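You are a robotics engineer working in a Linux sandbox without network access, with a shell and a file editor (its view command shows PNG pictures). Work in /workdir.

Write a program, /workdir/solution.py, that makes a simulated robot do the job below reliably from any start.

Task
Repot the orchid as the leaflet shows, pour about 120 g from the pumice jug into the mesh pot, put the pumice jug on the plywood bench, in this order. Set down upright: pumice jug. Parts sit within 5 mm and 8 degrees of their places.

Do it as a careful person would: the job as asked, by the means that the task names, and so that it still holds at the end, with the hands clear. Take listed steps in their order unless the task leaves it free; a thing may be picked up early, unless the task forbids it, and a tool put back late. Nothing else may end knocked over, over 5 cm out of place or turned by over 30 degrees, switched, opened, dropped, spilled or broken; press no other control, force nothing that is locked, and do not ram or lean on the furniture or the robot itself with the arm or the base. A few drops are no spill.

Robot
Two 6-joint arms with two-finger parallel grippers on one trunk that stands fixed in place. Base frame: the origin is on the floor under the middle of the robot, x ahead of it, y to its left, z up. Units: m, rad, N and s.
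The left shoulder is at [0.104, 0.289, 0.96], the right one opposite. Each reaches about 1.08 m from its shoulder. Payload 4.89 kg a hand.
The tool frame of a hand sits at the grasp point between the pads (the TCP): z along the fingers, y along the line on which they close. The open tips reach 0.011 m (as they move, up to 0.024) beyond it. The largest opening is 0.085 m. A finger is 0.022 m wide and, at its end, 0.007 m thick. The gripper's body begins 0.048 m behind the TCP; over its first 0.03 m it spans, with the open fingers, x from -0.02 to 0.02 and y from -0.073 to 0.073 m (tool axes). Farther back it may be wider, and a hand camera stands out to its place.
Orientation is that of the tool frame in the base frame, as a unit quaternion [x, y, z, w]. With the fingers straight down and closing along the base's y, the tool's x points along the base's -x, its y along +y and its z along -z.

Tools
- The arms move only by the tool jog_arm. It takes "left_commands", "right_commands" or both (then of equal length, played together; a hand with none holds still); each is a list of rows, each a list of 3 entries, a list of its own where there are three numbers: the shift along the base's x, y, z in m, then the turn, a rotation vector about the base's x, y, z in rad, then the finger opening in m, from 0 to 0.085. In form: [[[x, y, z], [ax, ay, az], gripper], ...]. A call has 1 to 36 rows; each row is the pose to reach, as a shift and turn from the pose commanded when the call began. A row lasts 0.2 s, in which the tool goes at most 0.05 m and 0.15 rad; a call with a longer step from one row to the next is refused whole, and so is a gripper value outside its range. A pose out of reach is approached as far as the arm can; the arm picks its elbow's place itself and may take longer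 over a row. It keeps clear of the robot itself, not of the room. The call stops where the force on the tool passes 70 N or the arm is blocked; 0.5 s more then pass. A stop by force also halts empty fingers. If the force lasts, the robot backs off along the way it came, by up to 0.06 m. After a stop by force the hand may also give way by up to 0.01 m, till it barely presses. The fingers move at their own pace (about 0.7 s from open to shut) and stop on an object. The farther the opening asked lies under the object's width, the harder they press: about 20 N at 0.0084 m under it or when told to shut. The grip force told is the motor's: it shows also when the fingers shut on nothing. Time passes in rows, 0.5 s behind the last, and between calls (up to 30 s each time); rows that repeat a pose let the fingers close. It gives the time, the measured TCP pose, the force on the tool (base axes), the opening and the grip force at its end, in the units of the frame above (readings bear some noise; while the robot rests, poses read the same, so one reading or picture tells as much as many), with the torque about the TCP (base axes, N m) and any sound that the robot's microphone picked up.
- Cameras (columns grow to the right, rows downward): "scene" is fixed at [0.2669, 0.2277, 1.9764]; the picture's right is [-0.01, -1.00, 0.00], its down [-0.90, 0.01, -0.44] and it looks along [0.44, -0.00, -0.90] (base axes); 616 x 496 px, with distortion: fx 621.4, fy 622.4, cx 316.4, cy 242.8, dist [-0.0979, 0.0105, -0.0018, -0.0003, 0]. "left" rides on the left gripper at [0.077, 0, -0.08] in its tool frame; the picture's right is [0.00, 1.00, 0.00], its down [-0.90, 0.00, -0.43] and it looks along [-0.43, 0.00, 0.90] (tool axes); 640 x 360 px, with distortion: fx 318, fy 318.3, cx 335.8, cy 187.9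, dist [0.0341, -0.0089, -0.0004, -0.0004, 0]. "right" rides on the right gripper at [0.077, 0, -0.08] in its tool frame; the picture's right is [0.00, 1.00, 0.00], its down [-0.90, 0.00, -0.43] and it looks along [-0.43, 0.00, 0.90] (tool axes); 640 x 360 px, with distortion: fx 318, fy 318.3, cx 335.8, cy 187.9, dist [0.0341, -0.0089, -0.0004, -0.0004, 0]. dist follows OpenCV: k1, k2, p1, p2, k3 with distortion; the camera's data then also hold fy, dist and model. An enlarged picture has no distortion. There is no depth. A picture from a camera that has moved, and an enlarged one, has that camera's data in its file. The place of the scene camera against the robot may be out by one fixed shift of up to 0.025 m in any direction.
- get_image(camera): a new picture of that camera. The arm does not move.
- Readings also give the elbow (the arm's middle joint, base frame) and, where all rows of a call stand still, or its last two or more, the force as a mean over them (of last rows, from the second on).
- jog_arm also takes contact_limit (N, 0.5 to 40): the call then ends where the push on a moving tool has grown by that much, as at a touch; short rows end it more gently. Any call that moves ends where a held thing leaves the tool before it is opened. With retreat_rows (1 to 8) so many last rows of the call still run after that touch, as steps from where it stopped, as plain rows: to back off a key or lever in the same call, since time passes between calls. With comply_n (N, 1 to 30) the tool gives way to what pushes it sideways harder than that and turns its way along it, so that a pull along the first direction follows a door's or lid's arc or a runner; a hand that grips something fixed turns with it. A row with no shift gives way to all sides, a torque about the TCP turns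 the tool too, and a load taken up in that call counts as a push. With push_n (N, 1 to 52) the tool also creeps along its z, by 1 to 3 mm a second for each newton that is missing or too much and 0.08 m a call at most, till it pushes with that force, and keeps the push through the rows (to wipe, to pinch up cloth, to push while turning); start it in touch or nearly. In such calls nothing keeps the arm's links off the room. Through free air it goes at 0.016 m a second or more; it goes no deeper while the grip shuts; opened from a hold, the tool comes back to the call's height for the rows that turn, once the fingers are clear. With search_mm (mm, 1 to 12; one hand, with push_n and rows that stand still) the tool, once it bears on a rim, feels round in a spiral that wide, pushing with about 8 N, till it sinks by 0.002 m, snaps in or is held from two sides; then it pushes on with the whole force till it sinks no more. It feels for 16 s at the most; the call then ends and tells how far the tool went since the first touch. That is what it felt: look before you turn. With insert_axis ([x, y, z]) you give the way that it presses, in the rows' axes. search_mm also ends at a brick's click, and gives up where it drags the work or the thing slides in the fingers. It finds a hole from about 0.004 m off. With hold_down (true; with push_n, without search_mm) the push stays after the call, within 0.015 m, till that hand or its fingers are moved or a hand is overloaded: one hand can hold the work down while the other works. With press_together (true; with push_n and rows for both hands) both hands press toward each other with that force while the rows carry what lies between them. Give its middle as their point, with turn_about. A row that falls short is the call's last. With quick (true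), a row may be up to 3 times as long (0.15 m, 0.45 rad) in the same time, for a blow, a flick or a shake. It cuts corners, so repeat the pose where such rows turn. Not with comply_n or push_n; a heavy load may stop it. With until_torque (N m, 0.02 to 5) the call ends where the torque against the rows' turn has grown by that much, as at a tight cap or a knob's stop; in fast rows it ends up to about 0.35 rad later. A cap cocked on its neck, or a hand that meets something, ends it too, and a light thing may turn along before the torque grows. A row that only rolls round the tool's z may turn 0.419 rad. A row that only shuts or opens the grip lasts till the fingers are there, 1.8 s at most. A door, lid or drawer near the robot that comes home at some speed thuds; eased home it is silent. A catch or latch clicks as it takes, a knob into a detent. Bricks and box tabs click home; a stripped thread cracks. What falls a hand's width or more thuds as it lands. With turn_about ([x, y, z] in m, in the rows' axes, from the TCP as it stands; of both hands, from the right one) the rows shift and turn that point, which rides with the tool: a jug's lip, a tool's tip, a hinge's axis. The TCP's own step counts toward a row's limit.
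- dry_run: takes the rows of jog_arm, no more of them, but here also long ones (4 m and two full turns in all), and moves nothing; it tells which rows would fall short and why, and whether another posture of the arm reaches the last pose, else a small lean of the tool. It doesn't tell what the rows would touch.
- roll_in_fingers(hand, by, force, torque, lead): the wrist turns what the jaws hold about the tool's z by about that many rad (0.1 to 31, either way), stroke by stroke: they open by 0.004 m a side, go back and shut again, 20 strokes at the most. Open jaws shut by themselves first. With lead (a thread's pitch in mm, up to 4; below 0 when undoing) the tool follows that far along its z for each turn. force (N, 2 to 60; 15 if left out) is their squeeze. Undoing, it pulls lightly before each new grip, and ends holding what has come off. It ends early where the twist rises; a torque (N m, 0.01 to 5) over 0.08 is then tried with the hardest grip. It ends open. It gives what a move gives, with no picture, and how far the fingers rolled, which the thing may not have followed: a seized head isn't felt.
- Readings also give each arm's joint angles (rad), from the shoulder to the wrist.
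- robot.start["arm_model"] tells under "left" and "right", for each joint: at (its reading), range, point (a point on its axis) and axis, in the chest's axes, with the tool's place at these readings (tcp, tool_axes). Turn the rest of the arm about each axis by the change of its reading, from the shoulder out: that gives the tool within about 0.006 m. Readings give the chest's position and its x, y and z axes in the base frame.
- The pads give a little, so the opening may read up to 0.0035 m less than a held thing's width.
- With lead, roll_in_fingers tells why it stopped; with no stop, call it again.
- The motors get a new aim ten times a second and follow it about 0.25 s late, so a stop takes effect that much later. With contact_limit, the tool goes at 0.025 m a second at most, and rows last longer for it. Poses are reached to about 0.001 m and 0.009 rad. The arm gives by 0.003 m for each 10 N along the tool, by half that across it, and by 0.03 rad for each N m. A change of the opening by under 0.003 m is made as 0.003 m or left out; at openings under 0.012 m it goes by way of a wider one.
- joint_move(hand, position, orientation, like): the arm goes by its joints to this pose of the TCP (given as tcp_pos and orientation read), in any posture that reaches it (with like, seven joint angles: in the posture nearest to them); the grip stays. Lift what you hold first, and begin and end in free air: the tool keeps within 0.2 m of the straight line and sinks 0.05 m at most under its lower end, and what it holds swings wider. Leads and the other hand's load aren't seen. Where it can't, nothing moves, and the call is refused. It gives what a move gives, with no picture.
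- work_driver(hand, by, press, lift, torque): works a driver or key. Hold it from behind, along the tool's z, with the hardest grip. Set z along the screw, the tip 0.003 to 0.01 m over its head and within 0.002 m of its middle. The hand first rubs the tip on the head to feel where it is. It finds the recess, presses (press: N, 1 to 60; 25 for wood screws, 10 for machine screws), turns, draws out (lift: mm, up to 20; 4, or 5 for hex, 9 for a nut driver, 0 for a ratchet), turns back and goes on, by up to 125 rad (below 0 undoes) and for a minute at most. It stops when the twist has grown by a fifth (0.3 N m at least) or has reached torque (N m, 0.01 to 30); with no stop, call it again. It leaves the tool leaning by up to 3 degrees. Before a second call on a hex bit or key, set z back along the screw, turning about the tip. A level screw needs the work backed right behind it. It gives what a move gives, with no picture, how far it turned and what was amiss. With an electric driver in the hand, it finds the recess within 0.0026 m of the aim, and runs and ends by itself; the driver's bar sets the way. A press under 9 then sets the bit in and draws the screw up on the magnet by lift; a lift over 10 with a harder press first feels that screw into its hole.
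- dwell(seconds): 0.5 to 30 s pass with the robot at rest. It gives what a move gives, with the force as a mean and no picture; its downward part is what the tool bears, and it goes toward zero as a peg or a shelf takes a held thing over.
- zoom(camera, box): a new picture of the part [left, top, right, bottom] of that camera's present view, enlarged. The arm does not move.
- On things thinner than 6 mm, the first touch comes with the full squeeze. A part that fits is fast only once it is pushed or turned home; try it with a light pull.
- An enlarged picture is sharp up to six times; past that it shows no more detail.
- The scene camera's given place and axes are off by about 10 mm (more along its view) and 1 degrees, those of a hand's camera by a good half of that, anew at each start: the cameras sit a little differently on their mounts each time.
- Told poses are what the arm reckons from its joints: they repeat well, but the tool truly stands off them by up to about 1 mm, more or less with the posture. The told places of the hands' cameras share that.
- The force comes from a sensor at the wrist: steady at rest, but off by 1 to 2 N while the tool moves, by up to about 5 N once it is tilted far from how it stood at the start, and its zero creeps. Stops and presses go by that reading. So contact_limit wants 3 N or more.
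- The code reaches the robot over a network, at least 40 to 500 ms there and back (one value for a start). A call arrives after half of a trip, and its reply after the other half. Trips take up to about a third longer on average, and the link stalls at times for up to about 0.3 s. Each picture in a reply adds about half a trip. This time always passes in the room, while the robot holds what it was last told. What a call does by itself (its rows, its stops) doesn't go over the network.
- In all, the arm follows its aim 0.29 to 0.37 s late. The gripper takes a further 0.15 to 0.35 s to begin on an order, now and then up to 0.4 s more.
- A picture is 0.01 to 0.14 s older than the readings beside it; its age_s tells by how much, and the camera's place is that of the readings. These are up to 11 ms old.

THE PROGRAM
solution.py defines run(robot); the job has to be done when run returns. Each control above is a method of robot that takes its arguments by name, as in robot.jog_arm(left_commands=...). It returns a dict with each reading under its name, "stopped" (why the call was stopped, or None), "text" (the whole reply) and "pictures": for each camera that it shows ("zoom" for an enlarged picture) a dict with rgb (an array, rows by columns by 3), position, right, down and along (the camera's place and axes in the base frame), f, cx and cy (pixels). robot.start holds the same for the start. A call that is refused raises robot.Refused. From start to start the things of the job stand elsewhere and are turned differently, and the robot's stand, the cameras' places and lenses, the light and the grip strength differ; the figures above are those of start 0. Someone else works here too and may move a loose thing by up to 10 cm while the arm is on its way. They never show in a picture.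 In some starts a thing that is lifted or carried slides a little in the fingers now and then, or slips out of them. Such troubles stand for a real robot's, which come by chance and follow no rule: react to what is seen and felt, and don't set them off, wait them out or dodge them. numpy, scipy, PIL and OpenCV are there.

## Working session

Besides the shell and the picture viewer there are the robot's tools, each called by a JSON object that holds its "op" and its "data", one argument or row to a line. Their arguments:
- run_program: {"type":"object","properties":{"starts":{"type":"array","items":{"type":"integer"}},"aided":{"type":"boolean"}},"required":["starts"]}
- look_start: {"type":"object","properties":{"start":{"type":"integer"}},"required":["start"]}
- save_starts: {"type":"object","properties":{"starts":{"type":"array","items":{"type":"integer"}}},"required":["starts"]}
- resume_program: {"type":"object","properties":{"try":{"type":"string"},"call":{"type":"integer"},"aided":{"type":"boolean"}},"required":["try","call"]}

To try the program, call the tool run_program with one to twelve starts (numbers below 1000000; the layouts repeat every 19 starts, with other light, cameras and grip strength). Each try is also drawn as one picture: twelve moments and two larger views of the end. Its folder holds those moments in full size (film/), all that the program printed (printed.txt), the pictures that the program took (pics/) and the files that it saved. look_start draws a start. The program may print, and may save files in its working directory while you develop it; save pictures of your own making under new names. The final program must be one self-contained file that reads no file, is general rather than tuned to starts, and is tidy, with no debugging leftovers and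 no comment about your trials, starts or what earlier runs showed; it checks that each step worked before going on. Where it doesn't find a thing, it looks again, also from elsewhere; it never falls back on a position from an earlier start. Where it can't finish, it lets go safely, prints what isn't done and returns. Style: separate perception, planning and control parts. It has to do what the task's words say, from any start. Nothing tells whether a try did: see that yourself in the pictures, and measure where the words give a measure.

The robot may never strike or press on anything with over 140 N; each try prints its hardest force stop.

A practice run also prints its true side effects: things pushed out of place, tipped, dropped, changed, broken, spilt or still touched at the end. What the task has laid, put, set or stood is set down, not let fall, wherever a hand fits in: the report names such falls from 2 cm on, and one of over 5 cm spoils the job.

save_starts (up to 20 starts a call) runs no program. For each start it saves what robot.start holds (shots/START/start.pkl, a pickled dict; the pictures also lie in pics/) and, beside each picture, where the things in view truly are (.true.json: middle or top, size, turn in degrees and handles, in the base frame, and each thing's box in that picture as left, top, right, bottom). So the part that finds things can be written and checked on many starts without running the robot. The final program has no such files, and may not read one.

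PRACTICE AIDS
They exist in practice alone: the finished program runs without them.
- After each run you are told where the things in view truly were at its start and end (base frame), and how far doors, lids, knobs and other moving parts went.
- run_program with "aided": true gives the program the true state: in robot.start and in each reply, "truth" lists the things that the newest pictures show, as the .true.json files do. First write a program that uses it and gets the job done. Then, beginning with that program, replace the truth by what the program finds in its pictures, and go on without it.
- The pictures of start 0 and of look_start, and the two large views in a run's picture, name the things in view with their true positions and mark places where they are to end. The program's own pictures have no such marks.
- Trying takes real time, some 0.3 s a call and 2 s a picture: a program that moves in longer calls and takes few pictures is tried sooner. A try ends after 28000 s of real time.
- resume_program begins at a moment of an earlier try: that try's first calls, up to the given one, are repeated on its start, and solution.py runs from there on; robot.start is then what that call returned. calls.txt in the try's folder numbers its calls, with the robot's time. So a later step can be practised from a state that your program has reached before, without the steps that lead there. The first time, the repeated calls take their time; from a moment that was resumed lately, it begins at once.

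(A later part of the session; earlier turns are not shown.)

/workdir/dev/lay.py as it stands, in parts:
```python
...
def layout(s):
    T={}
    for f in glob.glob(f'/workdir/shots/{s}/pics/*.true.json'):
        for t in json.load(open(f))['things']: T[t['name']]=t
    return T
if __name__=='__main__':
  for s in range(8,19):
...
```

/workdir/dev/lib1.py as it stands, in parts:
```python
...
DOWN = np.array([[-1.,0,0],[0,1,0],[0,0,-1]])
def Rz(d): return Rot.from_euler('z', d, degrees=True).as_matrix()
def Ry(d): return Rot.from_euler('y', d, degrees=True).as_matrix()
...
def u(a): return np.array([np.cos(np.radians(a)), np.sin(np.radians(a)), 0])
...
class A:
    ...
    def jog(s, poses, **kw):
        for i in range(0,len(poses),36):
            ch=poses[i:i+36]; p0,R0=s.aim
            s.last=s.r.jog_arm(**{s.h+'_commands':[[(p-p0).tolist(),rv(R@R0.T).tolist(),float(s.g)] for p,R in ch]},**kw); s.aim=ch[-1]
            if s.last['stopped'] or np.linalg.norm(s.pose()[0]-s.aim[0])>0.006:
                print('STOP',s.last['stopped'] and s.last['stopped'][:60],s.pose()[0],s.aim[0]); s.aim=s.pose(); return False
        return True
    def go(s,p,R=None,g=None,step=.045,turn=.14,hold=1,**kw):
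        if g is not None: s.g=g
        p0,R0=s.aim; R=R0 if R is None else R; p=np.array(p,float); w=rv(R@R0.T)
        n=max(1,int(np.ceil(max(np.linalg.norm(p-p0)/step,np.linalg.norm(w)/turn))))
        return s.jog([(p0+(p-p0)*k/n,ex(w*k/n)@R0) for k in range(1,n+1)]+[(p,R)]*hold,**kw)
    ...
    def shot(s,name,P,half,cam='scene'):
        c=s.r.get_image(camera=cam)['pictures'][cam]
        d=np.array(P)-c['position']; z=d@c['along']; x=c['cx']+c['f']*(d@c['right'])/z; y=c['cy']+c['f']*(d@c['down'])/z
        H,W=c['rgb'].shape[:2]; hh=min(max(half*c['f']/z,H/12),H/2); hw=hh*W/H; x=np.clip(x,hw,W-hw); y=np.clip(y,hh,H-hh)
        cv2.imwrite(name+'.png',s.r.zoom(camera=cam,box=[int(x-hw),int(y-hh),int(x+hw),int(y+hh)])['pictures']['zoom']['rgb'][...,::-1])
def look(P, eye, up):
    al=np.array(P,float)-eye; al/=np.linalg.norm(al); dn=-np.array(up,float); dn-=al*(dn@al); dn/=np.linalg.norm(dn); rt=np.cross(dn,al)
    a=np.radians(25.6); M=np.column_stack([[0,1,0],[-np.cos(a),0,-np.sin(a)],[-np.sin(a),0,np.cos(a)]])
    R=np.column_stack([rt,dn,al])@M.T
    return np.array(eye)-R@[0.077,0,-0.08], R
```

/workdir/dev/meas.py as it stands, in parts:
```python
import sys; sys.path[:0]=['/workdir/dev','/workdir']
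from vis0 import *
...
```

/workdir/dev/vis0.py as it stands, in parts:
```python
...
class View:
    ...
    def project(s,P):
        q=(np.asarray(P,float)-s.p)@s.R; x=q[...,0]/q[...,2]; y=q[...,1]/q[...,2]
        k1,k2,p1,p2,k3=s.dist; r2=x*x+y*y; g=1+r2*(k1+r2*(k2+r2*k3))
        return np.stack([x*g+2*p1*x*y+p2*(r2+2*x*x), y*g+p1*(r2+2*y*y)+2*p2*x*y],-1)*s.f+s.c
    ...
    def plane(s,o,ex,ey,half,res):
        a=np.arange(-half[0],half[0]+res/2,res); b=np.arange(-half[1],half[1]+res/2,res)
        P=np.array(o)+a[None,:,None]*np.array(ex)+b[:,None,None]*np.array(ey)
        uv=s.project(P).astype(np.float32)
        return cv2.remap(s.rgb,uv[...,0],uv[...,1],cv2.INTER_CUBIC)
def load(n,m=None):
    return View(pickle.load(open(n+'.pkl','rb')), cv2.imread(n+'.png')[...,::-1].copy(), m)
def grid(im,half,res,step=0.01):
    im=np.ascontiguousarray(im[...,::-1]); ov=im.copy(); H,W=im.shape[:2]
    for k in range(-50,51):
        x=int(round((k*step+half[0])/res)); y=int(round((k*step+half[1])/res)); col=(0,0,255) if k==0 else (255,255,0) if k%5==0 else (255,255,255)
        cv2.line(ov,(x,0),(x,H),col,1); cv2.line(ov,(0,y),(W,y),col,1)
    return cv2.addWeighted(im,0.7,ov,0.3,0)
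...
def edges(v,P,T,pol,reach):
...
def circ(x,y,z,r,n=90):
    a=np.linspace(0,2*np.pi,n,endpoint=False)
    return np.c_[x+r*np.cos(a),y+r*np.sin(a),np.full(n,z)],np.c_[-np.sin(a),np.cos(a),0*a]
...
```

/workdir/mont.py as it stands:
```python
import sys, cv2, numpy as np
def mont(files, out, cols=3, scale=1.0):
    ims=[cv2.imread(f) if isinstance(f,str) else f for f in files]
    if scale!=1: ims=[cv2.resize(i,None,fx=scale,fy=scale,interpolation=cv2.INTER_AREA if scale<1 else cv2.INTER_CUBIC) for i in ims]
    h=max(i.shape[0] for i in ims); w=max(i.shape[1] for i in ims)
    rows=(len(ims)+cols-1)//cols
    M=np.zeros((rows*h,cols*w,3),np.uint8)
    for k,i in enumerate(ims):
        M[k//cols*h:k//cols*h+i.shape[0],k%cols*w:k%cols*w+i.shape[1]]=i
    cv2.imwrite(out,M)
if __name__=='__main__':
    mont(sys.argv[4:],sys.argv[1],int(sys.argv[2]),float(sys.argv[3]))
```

View /tmp/a.png

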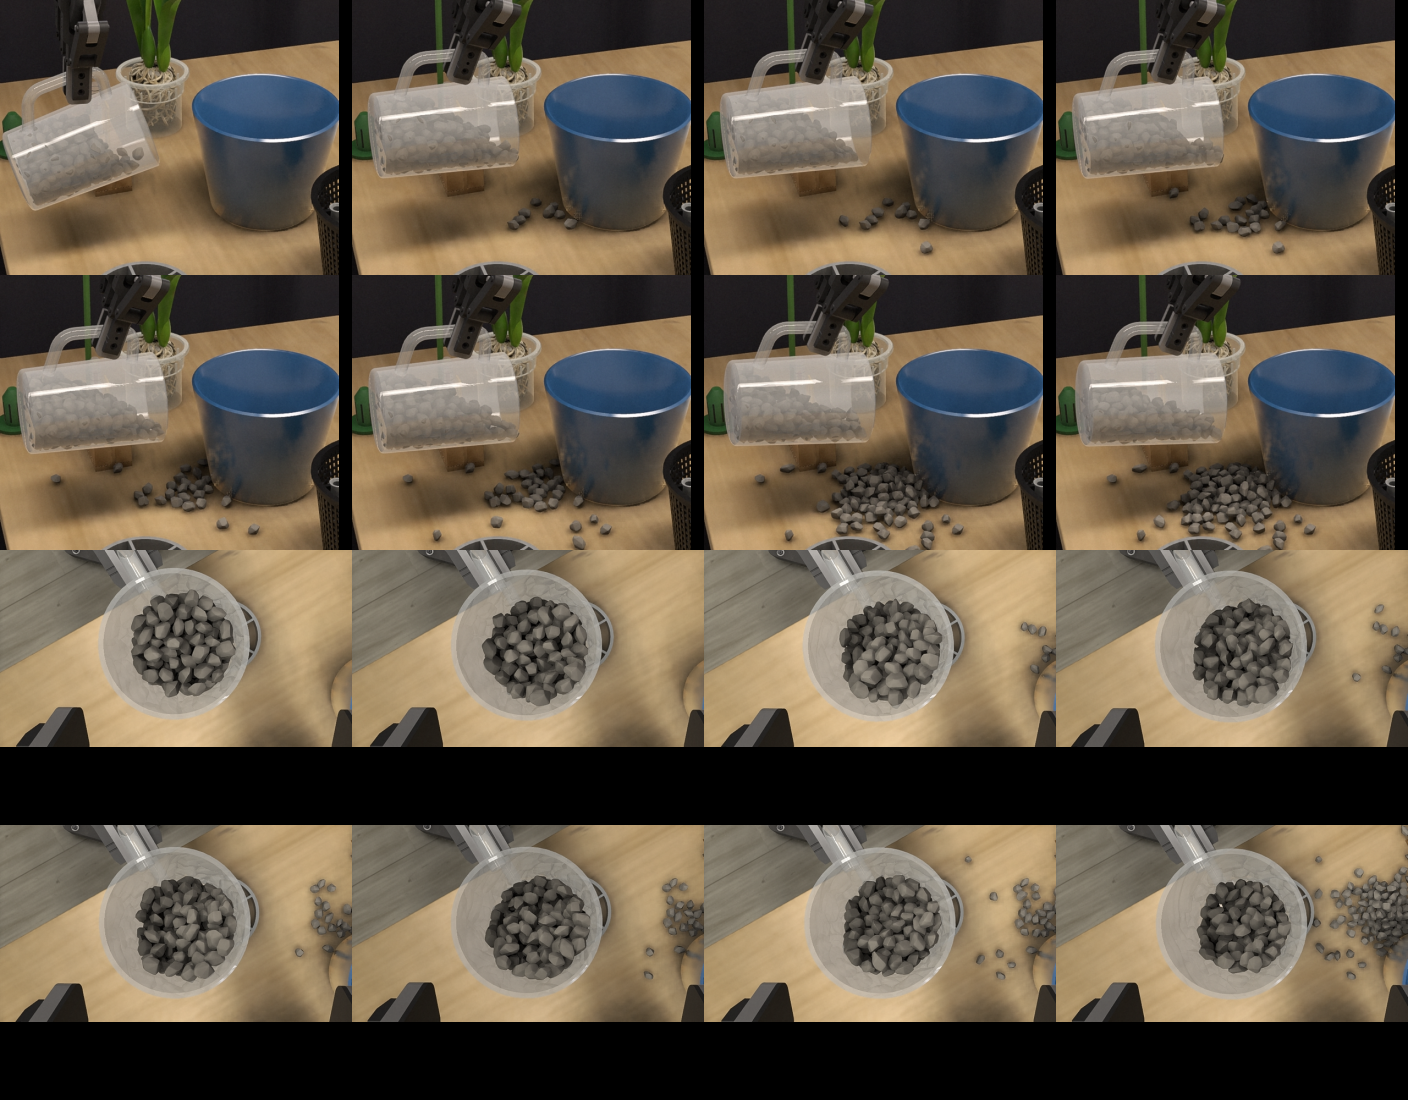

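```bash
cd /workdir; cat > dev/gauge0.py <<'E'
import sys; sys.path[:0]=['/workdir/dev','/workdir']
from vis0 import *
import time
def rimfit(v,P):
    res=0.0005; im=cv2.GaussianBlur(v.plane(P,[1,0,0],[0,1,0],(0.06,0.06),res).astype(np.float32),(0,0),1.0)
    gx=cv2.Sobel(im,cv2.CV_32F,1,0)/8; gy=cv2.Sobel(im,cv2.CV_32F,0,1)/8
    best=None; a=np.linspace(0,2*np.pi,72,endpoint=False)
    n=im.shape[0]//2
    for r in np.arange(0.040,0.0441,0.0005):
        S=0
        for t in a:
            x=int(round(n+r/res*np.cos(t))); y=int(round(n+r/res*np.sin(t))); m=28
            g=gx[y-m:y+m+1,x-m:x+m+1]*np.cos(t)+gy[y-m:y+m+1,x-m:x+m+1]*np.sin(t)
            S=S+np.minimum(np.linalg.norm(g,axis=2),4)
        k=np.unravel_index(S.argmax(),S.shape)
        if best is None or S.max()>best[0]: best=(S.max(),r,(k[1]-m)*res,(k[0]-m)*res)
    c=P+[best[2],best[3],0]; c=v.p+(c-v.p)*0.042/best[1]
    for reach in (0.0015,0.001):
        Pp,T=circ(*c,0.042); e=edges(v,Pp,T,np.zeros(90),reach)
        o=least_squares(lambda x:np.sum((v.project(circ(*x,0.042)[0])-e[0])*e[1],1)[e[2]],c,loss='cauchy',f_scale=0.5,x_scale=0.001); c=o.x
    return c,np.median(abs(o.fun))
def level(V,Cs):
    res=0.0006; a=np.arange(-0.036,0.0361,res); X,Y=np.meshgrid(a,a); hs=np.arange(-0.125,-0.02,0.001); cost=[]
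    G=[cv2.cvtColor(v.rgb,cv2.COLOR_RGB2GRAY).astype(np.float32) for v in V]
    G=[np.log(cv2.GaussianBlur(g,(0,0),1.0)+10) for g in G]; G=[g-cv2.GaussianBlur(g,(0,0),8) for g in G]
    for h in hs:
        ims=[]
        for v,c,g in zip(V,Cs,G):
            uv=v.project(np.dstack([X,Y,X*0+h])+c).astype(np.float32); ims.append(cv2.remap(g,uv[...,0],uv[...,1],cv2.INTER_LINEAR))
        ims=np.array(ims); m=ims.mean(0); B=lambda z:cv2.GaussianBlur(z,(0,0),4)
        cost.append(B(ims.var(0))/(B(m*m)-B(m)**2+1e-4))
    cost=np.array(cost); H=hs[cost.argmin(0)]; M=np.hypot(X,Y)<0.033
    return H,M,cost.min(0)
if __name__=='__main__':
  import glob; ims=[]
  for f in sorted(glob.glob(sys.argv[1]+'/g*.pkl'),key=lambda s:(len(s),s)):
    D=pickle.load(open(f,'rb')); V=[View(c,c['rgb']) for c,P in D]; t=time.time()
    F=[rimfit(v,P) for v,(c,P) in zip(V,D)]; H,M,cm=level(V,[c for c,e in F])
    print(f[-7:],' '.join(str(((c-P)*1000).round(1)) for (c,e),(_,P) in zip(F,D)),'res %.2f'%F[0][1],'h %.1f %.1f'%(125+H[M].mean()*1000,125+np.median(H[M])*1000),'cost %.2f'%np.median(cm[M]),'%.1fs'%(time.time()-t))
    ims.append(cv2.applyColorMap(((H+0.125)*2400*M).clip(0,255).astype(np.uint8),cv2.COLORMAP_JET))
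  cv2.imwrite('/tmp/a.png',np.hstack(ims))
E
python3 dev/gauge0.py runs/019_start10
```

```text
/g0.pkl [-3.   0.3  4.3] [ -3.1   1.6 -10.1] [-2.8  0.9  3.8] res 0.11 h 77.4 77.0 cost 0.20 0.4s
/g1.pkl [ -1.4   0.  -10. ] [ -2.7   1.3 -10.1] [ -3.2  -0.5 -10.5] res 0.07 h 73.1 74.0 cost 0.08 0.4s
/g2.pkl [-0.8  0.2 -9.9] [ -2.7   1.3 -10.1] [ -2.7  -0.7 -10.1] res 0.09 h 76.6 79.0 cost 0.38 0.4s
/g3.pkl [-2.1  0.   4.3] [ -2.1   1.3 -10.1] [-1.5  0.7  3.9] res 0.08 h 74.6 72.0 cost 0.27 0.4s
/g4.pkl [ 0.3  0.1 -9.8] [ -1.6   1.3 -10. ] [ -1.8  -0.7 -10.3] res 0.08 h 69.2 70.0 cost 0.15 0.4s
/g5.pkl [  0.2   0.1 -10. ] [ -0.9   1.2 -10.1] [-0.7  0.3  4.1] res 0.08 h 70.6 71.0 cost 0.37 0.4s
/g6.pkl [ 0.8  0.  -9.8] [-0.6  1.2 -9.8] [-0.3  0.5  3.9] res 0.09 h 69.5 72.0 cost 0.29 0.4s
/g7.pkl [-0.5 -0.4  3.9] [ -0.1   0.9 -10.1] [0.  0.4 3.9] res 0.09 h 53.1 52.0 cost 0.20 0.4s
/g8.pkl [ 1.7 -0.1 -9.7] [ 0.   1.1 -9.9] [0.6 0.4 3.9] res 0.10 h 51.8 52.0 cost 0.26 0.4s
```

View /tmp/a.png

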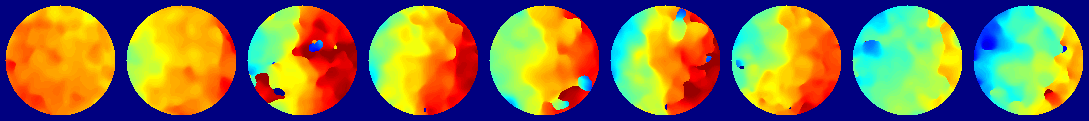

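```bash
cd /workdir; python3 - <<'E'
import re
s=open('dev/gauge0.py').read()
s=s.replace("""            x=int(round(n+r/res*np.cos(t))); y=int(round(n+r/res*np.sin(t))); m=28
            g=gx[y-m:y+m+1,x-m:x+m+1]*np.cos(t)+gy[y-m:y+m+1,x-m:x+m+1]*np.sin(t)
            S=S+np.minimum(np.linalg.norm(g,axis=2),4)""","""          for k in (1,39/42):
            x=int(round(n+k*r/res*np.cos(t))); y=int(round(n+k*r/res*np.sin(t))); m=28
            g=gx[y-m:y+m+1,x-m:x+m+1]*np.cos(t)+gy[y-m:y+m+1,x-m:x+m+1]*np.sin(t)
            S=S+np.minimum(np.linalg.norm(g,axis=2),3)""")
s=s.replace("""        Pp,T=circ(*c,0.042); e=edges(v,Pp,T,np.zeros(90),reach)
        o=least_squares(lambda x:np.sum((v.project(circ(*x,0.042)[0])-e[0])*e[1],1)[e[2]],c,loss='cauchy',f_scale=0.5,x_scale=0.001); c=o.x""","""        two=lambda x:[np.concatenate(z) for z in zip(circ(*x,0.042),circ(*x,0.039))]
        Pp,T=two(c); e=edges(v,Pp,T,np.zeros(180),reach)
        o=least_squares(lambda x:np.sum((v.project(two(x)[0])-e[0])*e[1],1)[e[2]],c,loss='cauchy',f_scale=0.5,x_scale=0.001); c=o.x""")
open('dev/gauge0.py','w').write(s)
E
python3 dev/gauge0.py runs/019_start10
```

```text
/g0.pkl [-3.   0.3  4.3] [-2.2  0.1  4.1] [-2.8  0.8  3.8] res 0.12 h 78.3 78.0 cost 0.06 0.5s
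/g1.pkl [-2.9 -0.1  4.2] [-1.8 -0.2  4.1] [-2.3  0.9  3.7] res 0.10 h 76.6 77.0 cost 0.09 0.5s
/g2.pkl [-2.4  0.2  4.3] [-1.8 -0.2  4.2] [-1.8  0.6  4.1] res 0.11 h 78.7 81.0 cost 0.37 0.6s
/g3.pkl [-2.1  0.   4.3] [-1.3 -0.2  4.1] [-1.5  0.6  3.9] res 0.08 h 75.9 75.0 cost 0.13 0.5s
/g4.pkl [-1.4  0.1  4.3] [-0.9 -0.2  4.2] [-1.   0.6  4. ] res 0.09 h 73.3 74.0 cost 0.16 0.5s
/g5.pkl [-1.5 -0.   4.2] [-0.2 -0.4  4.1] [-0.7  0.3  4.1] res 0.09 h 74.2 76.0 cost 0.24 0.5s
/g6.pkl [-1.  -0.   4.4] [ 0.1 -0.3  4.3] [-0.3  0.5  4. ] res 0.10 h 71.8 73.0 cost 0.15 0.5s
/g7.pkl [-0.5 -0.4  3.9] [ 0.5 -0.7  4. ] [0.  0.4 3.9] res 0.09 h 54.8 54.0 cost 0.08 0.5s
/g8.pkl [-0.2 -0.1  4.4] [ 0.6 -0.4  4.3] [0.6 0.4 4. ] res 0.11 h 55.1 56.0 cost 0.15 0.5s
```

View /tmp/a.png

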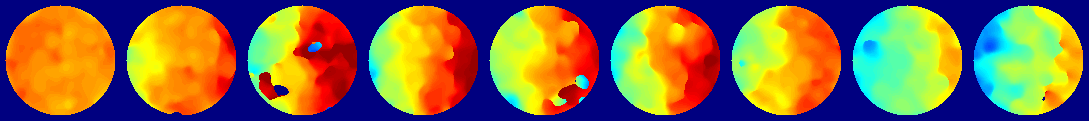

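```bash
cd /workdir; cat > dev/e16.py <<'E'
def run(robot):
    a=A(robot); b=A(robot,'right'); p,R=a.pose(); az=-21
    J=np.array([0.666,0.005,0.74])-0.019*u(159)
    lip=R.T@(J+u(az)*0.042+Z*0.125-p); top=R.T@(J+Z*0.125-p)
    Q=np.array([0.665,0.20,0.883])
    def pose(t,h=0,roll=0):
        Rj=Ry(t); c=Q+Z*h-Rj@[0.042,0,0]; Rt=Rj@Rz(roll-az)@R; return c-Rt@top,Rt
    a.go(p+Z*0.15); a.go(*pose(0,0.12)); a.go(*pose(60,0.05))
    M=Q+np.array([-0.06,0,0.05])
    pb,Rb=look(M,M+np.array([-0.02,-0.25,0.02]),[0,0,-1]); print(pb,Rb[:,2])
    b.go([0.5,-0.25,1.15],Rz(60)@DOWN); b.go(pb,Rb); print(b.last['right_joint angles'])
    def side(name):
        c=robot.zoom(camera='right',box=[216,120,456,255])['pictures']['zoom']; pickle.dump((c,a.pose(),top),open(name+'.pkl','wb')); cv2.imwrite(name+'.png',c['rgb'][...,::-1])
    a.go(*pose(80,0.01)); side('s0'); r0=0; k=0
    for t in (85,90,92,94,96,96,96,96,96,96,96,96,96,96,96):
        r1=30*(-1)**k; k+=1
        a.jog([pose(t,0,r) for r in np.linspace(r0,r1,11)[1:]]+[pose(t,0,r1)]*2); r0=r1
        side(f's{k}'); a.shot(f'p{k}',Q-Z*0.03,0.16)
    a.go(*pose(75,0.02)); a.go(*pose(0,0.12))
E
cat dev/lib1.py dev/e16.py > solution.py
```

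```text
(no output)
```

{"op": "resume_program", "data": {
  "try": "012_start10",
  "call": 33,
  "aided": true
}}

```text
start 10: the program ran to its end; ended at 144 s after 69 calls; force stops 0; side effects: spilled 102 ml or g; rp jug is still touched; something was spilt; picture: runs/020_start10/film.png
truly, at the start (base frame, m): pot riser middle [0.616, 0.078, 0.75], turned -89.0 degrees; mesh pot middle [0.823, 0.034, 0.793], turned 90.0 degrees; air cone middle [0.548, 0.402, 0.764], turned -74.0 degrees; potbound orchid middle [0.716, 0.42, 0.869], turned -73.0 degrees; green cane middle [0.638, 0.398, 0.846], turned -90.0 degrees; water level gauge middle [0.635, 0.351, 0.791], turned -90.0 degrees; yellow name tag middle [0.636, 0.301, 0.791], turned -90.0 degrees; pumice jug middle [0.627, -0.059, 0.803], turned 73.0 degrees; plywood bench top [0.86, -0.129, 0.74], turned -90.0 degrees
truly, at the end (base frame, m): pot riser middle [0.616, 0.078, 0.75], turned -89.0 degrees; mesh pot middle [0.823, 0.034, 0.793], turned 90.0 degrees; air cone middle [0.548, 0.402, 0.764], turned -74.0 degrees; potbound orchid middle [0.716, 0.42, 0.869], turned -73.0 degrees; green cane middle [0.638, 0.398, 0.846], turned -90.0 degrees; water level gauge middle [0.635, 0.351, 0.791], turned -90.0 degrees; yellow name tag middle [0.636, 0.301, 0.791], turned -90.0 degrees; pumice jug middle [0.604, 0.199, 0.939], turned -180.0 degrees; plywood bench top [0.86, -0.129, 0.74], turned -90.0 degrees; glazed cover pot middle [0.78, 0.211, 0.798], turned -90.0 degrees; red riser middle [0.65, -0.204, 0.784], turned -90.0 degrees; outgrown clear pot middle [0.717, 0.416, 0.776], turned -73.0 degrees; green riser middle [0.65, -0.256, 0.807], turned -90.0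 degrees; yellow mist nozzle middle [0.78, -0.194, 0.755], turned -90.0 degrees; blue riser middle [0.65, -0.308, 0.799], turned -90.0 degrees; red mist nozzle middle [0.84, -0.194, 0.755], turned -90.0 degrees
[0.5936 0.0575 0.9794] [ 0.069   0.8619 -0.5024]
[0.248, 0.503, 0.0, 1.862, 2.862, 0.611, -0.981]
```

```bash
cd /workdir; r=runs/020_start10; python3 mont.py /tmp/a.png 4 0.55 $r/s[0-9].png $r/s1[0-5].png;  python3 mont.py /tmp/b.png 5 0.45 $r/p[1-9].png $r/p1[0-5].png
```

```text
(no output)
```

View /tmp/a.png

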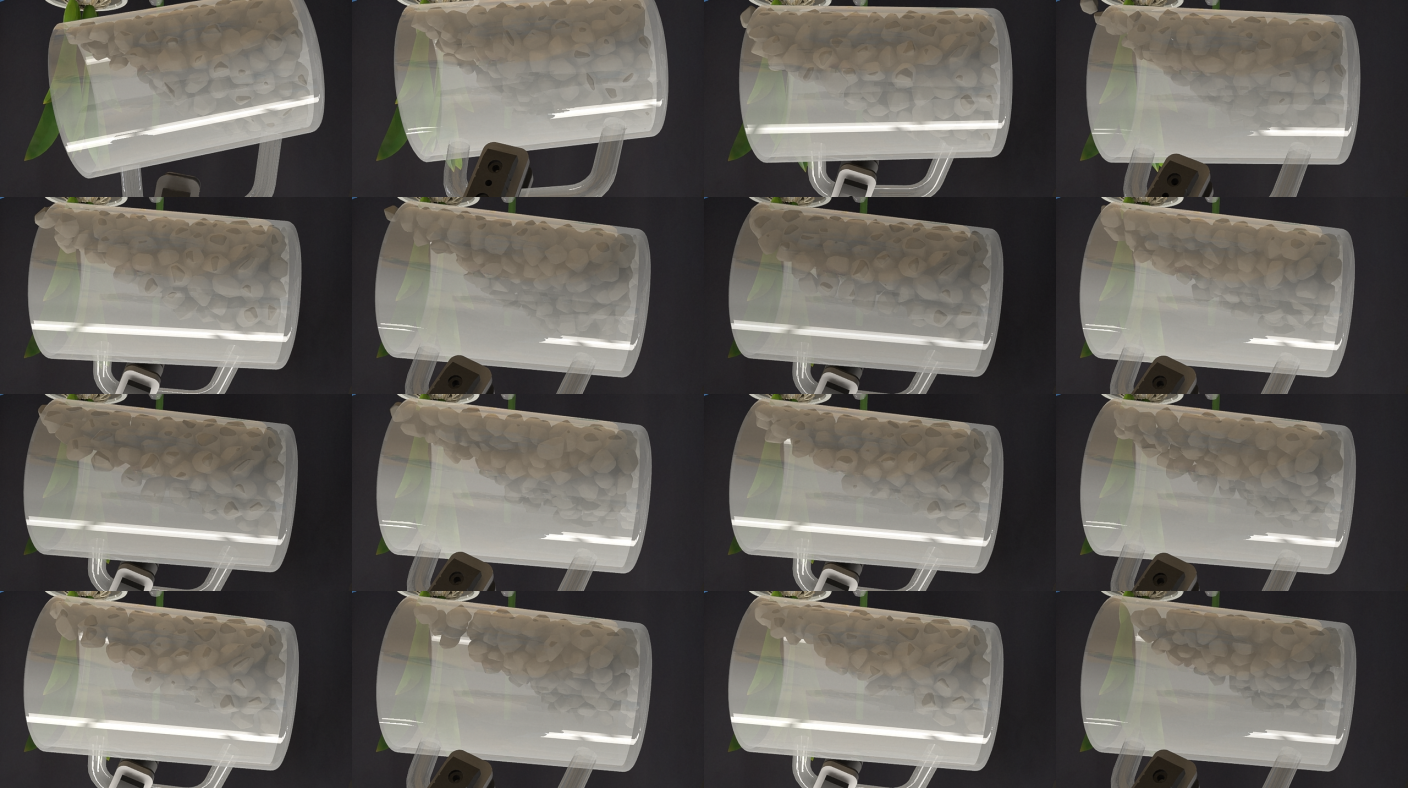

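View /tmp/b.png

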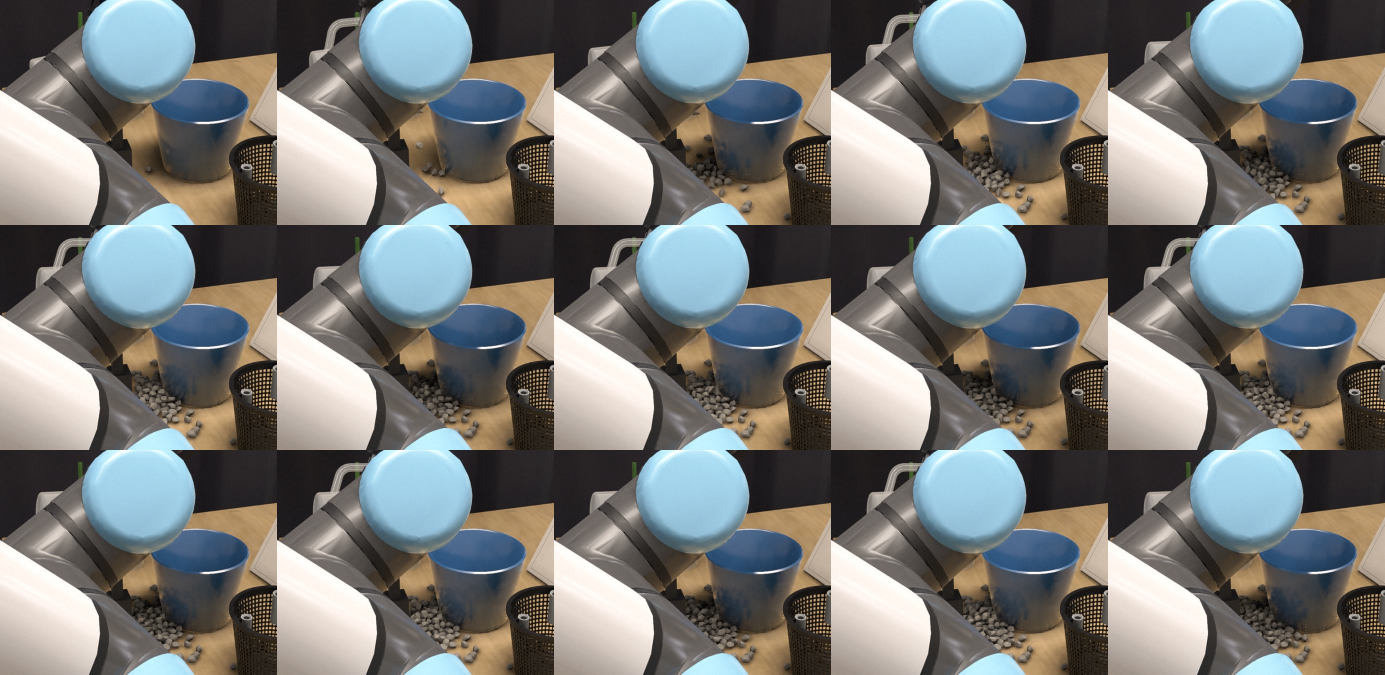

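```bash
cd /workdir; cat dev/orch1.py | head -30; python3 - <<'E'
import sys; sys.path[:0]=['/workdir/dev','/workdir']
from vis0 import *
m=np.load('/tmp/m10b.npy') if __import__('os').path.exists('/tmp/m10b.npy') else None
print(m)
def u(a): return np.array([np.cos(np.radians(a)), np.sin(np.radians(a)), 0])
v=load('runs/004_start10/side_jug',m); J=np.array([0.6214,-0.0772,0.74]); print(v.p)
a=grid(v.plane(J+u(73)*0.04+[0,0,0.07],u(73),[0,0,-1],(0.06,0.07),0.00022),(0.06,0.07),0.00022)
v=load('runs/004_start10/side_orch',m); print(v.p); O=np.array([0.717,0.416,0.74])
b=grid(v.plane(O+[0,0,0.14],u(-73),[0,0,-1],(0.1,0.14),0.00044),(0.1,0.14),0.00044)
cv2.imwrite('/tmp/a.png',np.hstack([a,b]))
import glob
for f in sorted(glob.glob('runs/006_start10/o*.pkl')):
    v=load(f[:-4],m); print(f,v.p-O,v.R[:,2],v.f[0])
E
```

```text
import sys; sys.path[:0]=['/workdir/dev','/workdir']
from vis0 import *
from mont import mont
m=np.load('/tmp/m10b.npy')
V=[load(f'runs/006_start10/o{k}',m) for k in (0,1,2,3,4,5,7)]+[load('runs/004_start10/side_orch',m),load('runs/003_start10/orch_z',m)]
a=np.radians(-73); ex=np.array([np.cos(a),np.sin(a),0]); ey=np.array([-ex[1],ex[0],0]); o=np.array([0.7165,0.4168,0.74]); Z=np.array([0,0,1.])
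xs=np.arange(-.11,.11,.001); ys=np.arange(-.04,.04,.001); zs=np.arange(0.05,.27,.001)
G=np.stack(np.meshgrid(xs,ys,zs,indexing='ij'),-1); P=o+G[...,:1]*ex+G[...,1:2]*ey+G[...,2:]*Z
cnt=np.zeros(G.shape[:3],int)
for v in V:
    f=cv2.GaussianBlur(v.rgb.astype(np.float32),(0,0),0.7); g=((f[...,1]>1.08*f[...,0])&(f[...,1]>1.15*f[...,2])).astype(np.uint8)
    g=cv2.dilate(g,np.ones((2,2),np.uint8))
    uv=v.project(P).astype(np.float32).reshape(len(xs),-1,2)
    cnt+=1-cv2.remap(g,uv[...,0],uv[...,1],cv2.INTER_NEAREST,borderValue=1).reshape(cnt.shape)
H=cnt==0; np.save('/tmp/hull.npy',G[H])
ims=[grid(V[3].plane(o+Z*0.15,ex,-Z,(.11,.11),.0004),(.11,.11),.0004)]
def dep(A,ax,flip):
    idx=np.where(A.any(ax),np.argmax(A,ax),-1); im=cv2.applyColorMap((np.clip(idx*255/A.shape[ax],0,255)).astype(np.uint8),cv2.COLORMAP_JET); im[idx<0]=0; return im
im=dep(H,1,0).transpose(1,0,2)[::-1]; ims.append(grid(cv2.resize(im,None,fx=2.5,fy=2.5,interpolation=0)[...,::-1],(.11,.12),.0004))
im=dep(H,0,0).transpose(1,0,2)[::-1]; ims.append(grid(cv2.resize(im,None,fx=2.5,fy=2.5,interpolation=0)[...,::-1],(.04,.12),.0004))
mont(ims,'/tmp/a.png',3)
ims=[]
for z in (.08,.09,.10,.11,.12,.14,.16,.17,.18,.19,.2,.21):
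    k=int(round((z-.05)*1000)); im=np.repeat((H[50:170,:,k].T[::-1]*255).astype(np.uint8)[...,None],3,2)
    im=grid(cv2.resize(im,None,fx=3.333,fy=3.333,interpolation=0),(.06,.04),.0003); cv2.putText(im,str(z),(5,20),0,0.7,(0,255,0),2); ims.append(im)
mont(ims,'/tmp/b.png',4)
[-0.0053 -0.0012 -0.0014 -0.0026 -0.006  -0.0193]
[ 0.3688 -0.0046  0.902 ]
[0.3888 0.375  0.9027]
runs/006_start10/o0.pkl [-0.0127  0.0098  0.4405] [ 0.0321  0.0056 -0.9995] 386.8
runs/006_start10/o1.pkl [-0.1413  0.01    0.4405] [ 0.4192  0.0059 -0.9079] 426.5
runs/006_start10/o10.pkl [-0.1771 -0.1372  0.3838] [ 0.522   0.4367 -0.7327] 426.5
runs/006_start10/o2.pkl [-0.2355  0.0091  0.3735] [ 0.7064  0.0087 -0.7077] 423.4
runs/006_start10/o3.pkl [-0.2664  0.0077  0.3482] [ 0.7819  0.0094 -0.6233] 433.0
runs/006_start10/o4.pkl [-0.2852 -0.121   0.3048] [ 0.8021  0.3703 -0.4685] 451.4
runs/006_start10/o5.pkl [-0.1789 -0.113   0.3935] [ 0.5247  0.3718 -0.7658] 425.0
runs/006_start10/o6.pkl [-0.1774 -0.136   0.3838] [ 0.5217  0.4371 -0.7327] 426.5
runs/006_start10/o7.pkl [-0.1771 -0.1372  0.3838] [ 0.5219  0.4368 -0.7327] 426.5
runs/006_start10/o8.pkl [-0.1771 -0.1372  0.3838] [ 0.522   0.4366 -0.7327] 426.5
runs/006_start10/o9.pkl [-0.1771 -0.1372  0.3838] [ 0.522   0.4366 -0.7327] 426.5
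```

View /tmp/a.png

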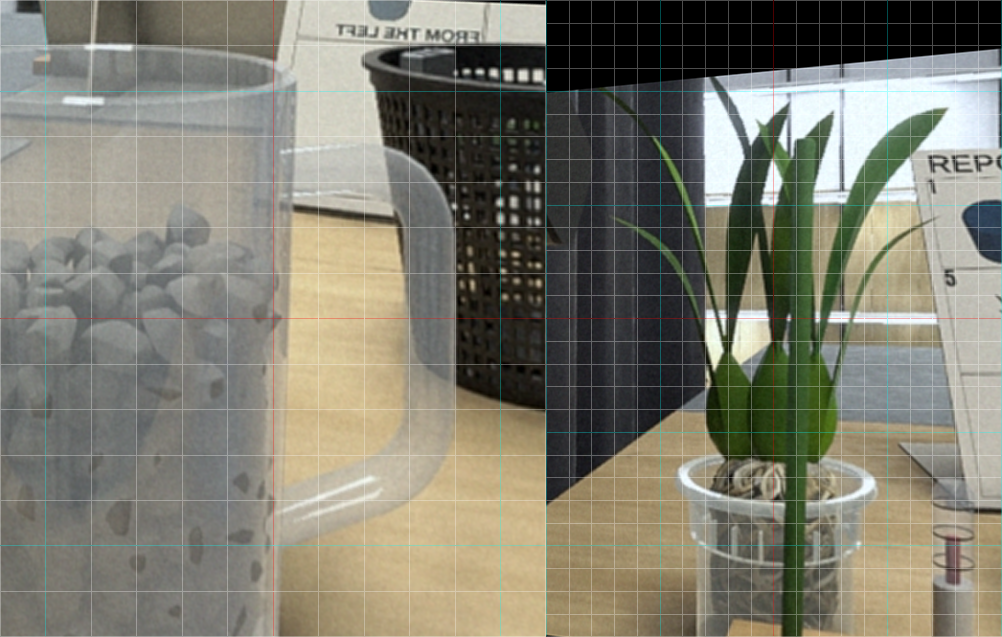

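```bash
cd /workdir; python3 - <<'E'
import numpy as np
H=np.load('/tmp/hull.npy')*1000
print('z\\x',*[f'{x:9d}' for x in range(-90,90,15)])
for z in range(255,70,-15):
    row=[]
    for x in range(-90,90,15):
        m=(H[:,0]>=x)&(H[:,0]<x+15)&(H[:,2]>=z)&(H[:,2]<z+15)
        row.append(f'{H[m,1].min():4.0f},{H[m,1].max():4.0f}' if m.sum()>3 else '         ')
    print(f'{z:3d}',*row)
E
python3 - <<'E'
import pickle,numpy as np
for s in (0,3,7,12,15):
    st=pickle.load(open(f'/workdir/shots/{s}/start.pkl','rb')); print(st['chest position'],st['chest axes'][0],st['left_tcp_pos'],st['right_tcp_pos'],st['left_orientation'],st['arm_model']['left']['point'][0],{k:round(st['pictures']['left'][k],1) for k in ('f','cx','cy')},st['pictures']['left']['dist'])
print(st['arm_model']['right']); print(st['text'][:1500])
E
```

```text
z\x       -90       -75       -60       -45       -30       -15         0        15        30        45        60        75
255                                                                                                                        
240   11,  23    6,  23                                                                                                    
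225              6,  23    4,  23                       -9,  12  -10,  11   -9,   3              4,   5    5,   7          
210                       -1,  23   -2,  22            -14,  14  -11,  13  -11,   5    1,   2    1,  10    5,  11          
195                        2,  22   -5,  22    1,  10  -13,  15  -12,  15  -11,  14              3,  11                    
180             -9,   0  -10,   2   -5,  20  -14,  15  -15,  16  -12,  16  -11,  16                                        
165             -7,   0  -11,   7  -11,  19  -14,  17  -14,  18  -12,  17   -7,  18                                        
150                                -11,  10  -15,  18  -13,  19  -12,  18  -12,  19                                        
135                                 -6,  22  -13,  20  -12,  21  -12,  20  -12,  21                                        
120                                          -15,  11  -17,  21  -13,  20  -12,  22                                        
105                                          -11,  18  -16,  14  -13,  21  -11,  22                                        
 90                                           -8,  23  -14,  26  -14,  24   -7,  25                                        
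 75                                           -3,  26  -11,  27  -12,  26   -3,  27                                        
[0.0, 0.0, 0.9598] [1.0, -0.0002, 0.0] [0.5445, 0.4403, 1.2058] [0.4707, -0.0601, 1.1655] [0.0, 1.0, 0.0, 0.001] [0.06, 0.42, 0.0] {'f': 318.0, 'cx': 335.8, 'cy': 187.9} [ 0.0341 -0.0089 -0.0004 -0.0004  0.    ]
[-0.0001, 0.0001, 0.96] [1.0, 0.0, 0.0] [0.4834, 0.354, 1.1812] [0.5357, -0.1635, 1.1718] [0.0, 1.0, 0.0, 0.0] [0.06, 0.42, 0.0] {'f': 318.0, 'cx': 335.8, 'cy': 187.9} [ 0.0341 -0.0089 -0.0004 -0.0004  0.    ]
[-0.0001, 0.0001, 0.9602] [1.0, 0.0, 0.0] [0.5608, 0.2555, 1.1458] [0.4533, -0.1388, 1.2004] [0.0, 1.0, 0.0, 0.0] [0.06, 0.42, 0.0] {'f': 318.0, 'cx': 335.8, 'cy': 187.9} [ 0.0341 -0.0089 -0.0004 -0.0004  0.    ]
[0.0001, 0.0, 0.96] [1.0, 0.0, 0.0] [0.4845, 0.2818, 1.1367] [0.5351, -0.1671, 1.1763] [0.0, 1.0, 0.0, 0.0] [0.06, 0.42, 0.0] {'f': 318.0, 'cx': 335.8, 'cy': 187.9} [ 0.0341 -0.0089 -0.0004 -0.0004  0.    ]
[-0.0001, -0.0001, 0.96] [1.0, -0.0002, 0.0] [0.4913, 0.4409, 1.1232] [0.4651, -0.0876, 1.2063] [0.0, 1.0, 0.0, 0.0] [0.06, 0.42, 0.0] {'f': 318.0, 'cx': 335.8, 'cy': 187.9} [ 0.0341 -0.0089 -0.0004 -0.0004  0.    ]
{'at': [0.429, 0.04765, 0.0, 1.35961, 1.40639, 1.57132, 0.42813], 'range': [[-2.96706, 2.96706], [-1.65806, 1.95477], [0.0, 0.0], [0.03491, 2.86234], [-1.15192, 4.76475], [-2.96706, 2.96706], [-3.05433, 3.05433]], 'point': [[0.06, -0.42, 0.0], [0.0026, -0.2945, 0.0], [0.0026, -0.2945, 0.0], [0.0755, -0.4052, 0.4245], [0.4272, -0.2443, 0.4884], [0.3744, -0.1288, 0.4884], [0.4652, -0.0873, 0.3883]], 'axis': [[0.0, 0.0, 1.0], [-0.416, 0.9094, 0.0], [0.0, 0.0, 0.0], [-0.416, 0.9094, 0.0], [0.416, -0.9094, 0.0], [-0.9094, -0.416, 0.0009], [-0.0006, -0.0008, -1.0]], 'slides': [False, False, False, False, False, False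, False], 'tcp': [0.4652, -0.0874, 0.2462], 'tool_axes': [[-1.0, -0.0009, 0.0006], [-0.0009, 1.0, -0.0008], [-0.0006, -0.0008, -1.0]]}
time: 0.0
left_tcp_pos: [0.4913, 0.4409, 1.1232]
left_orientation: [0.0, 1.0, 0.0, 0.0]
left_wrist_force: [0.0, 0.0, 0.0]
left_wrist_torque: [0.0, 0.0, 0.0]
left_grip_width: 0.0852
left_finger_force: 0.1
left_joint angles: [-0.365, -0.194, 0.0, 1.794, 1.602, 1.571, -0.365]
left_elbow: [-0.0137, 0.3839, 1.3769]
right_tcp_pos: [0.4651, -0.0876, 1.2063]
right_orientation: [0.0, 1.0, 0.0, 0.0]
right_wrist_force: [0.0, 0.0, 0.0]
right_wrist_torque: [0.0, 0.0, 0.0]
right_grip_width: 0.0852
right_finger_force: 0.0
right_joint angles: [0.429, 0.047, 0.0, 1.36, 1.407, 1.571, 0.428]
right_elbow: [0.0749, -0.4052, 1.3849]
chest position: [-0.0001, -0.0001, 0.96]
chest axes: [[1.0, -0.0002, 0.0], [0.0002, 1.0, 0.0], [0.0, 0.0, 1.0]]
```

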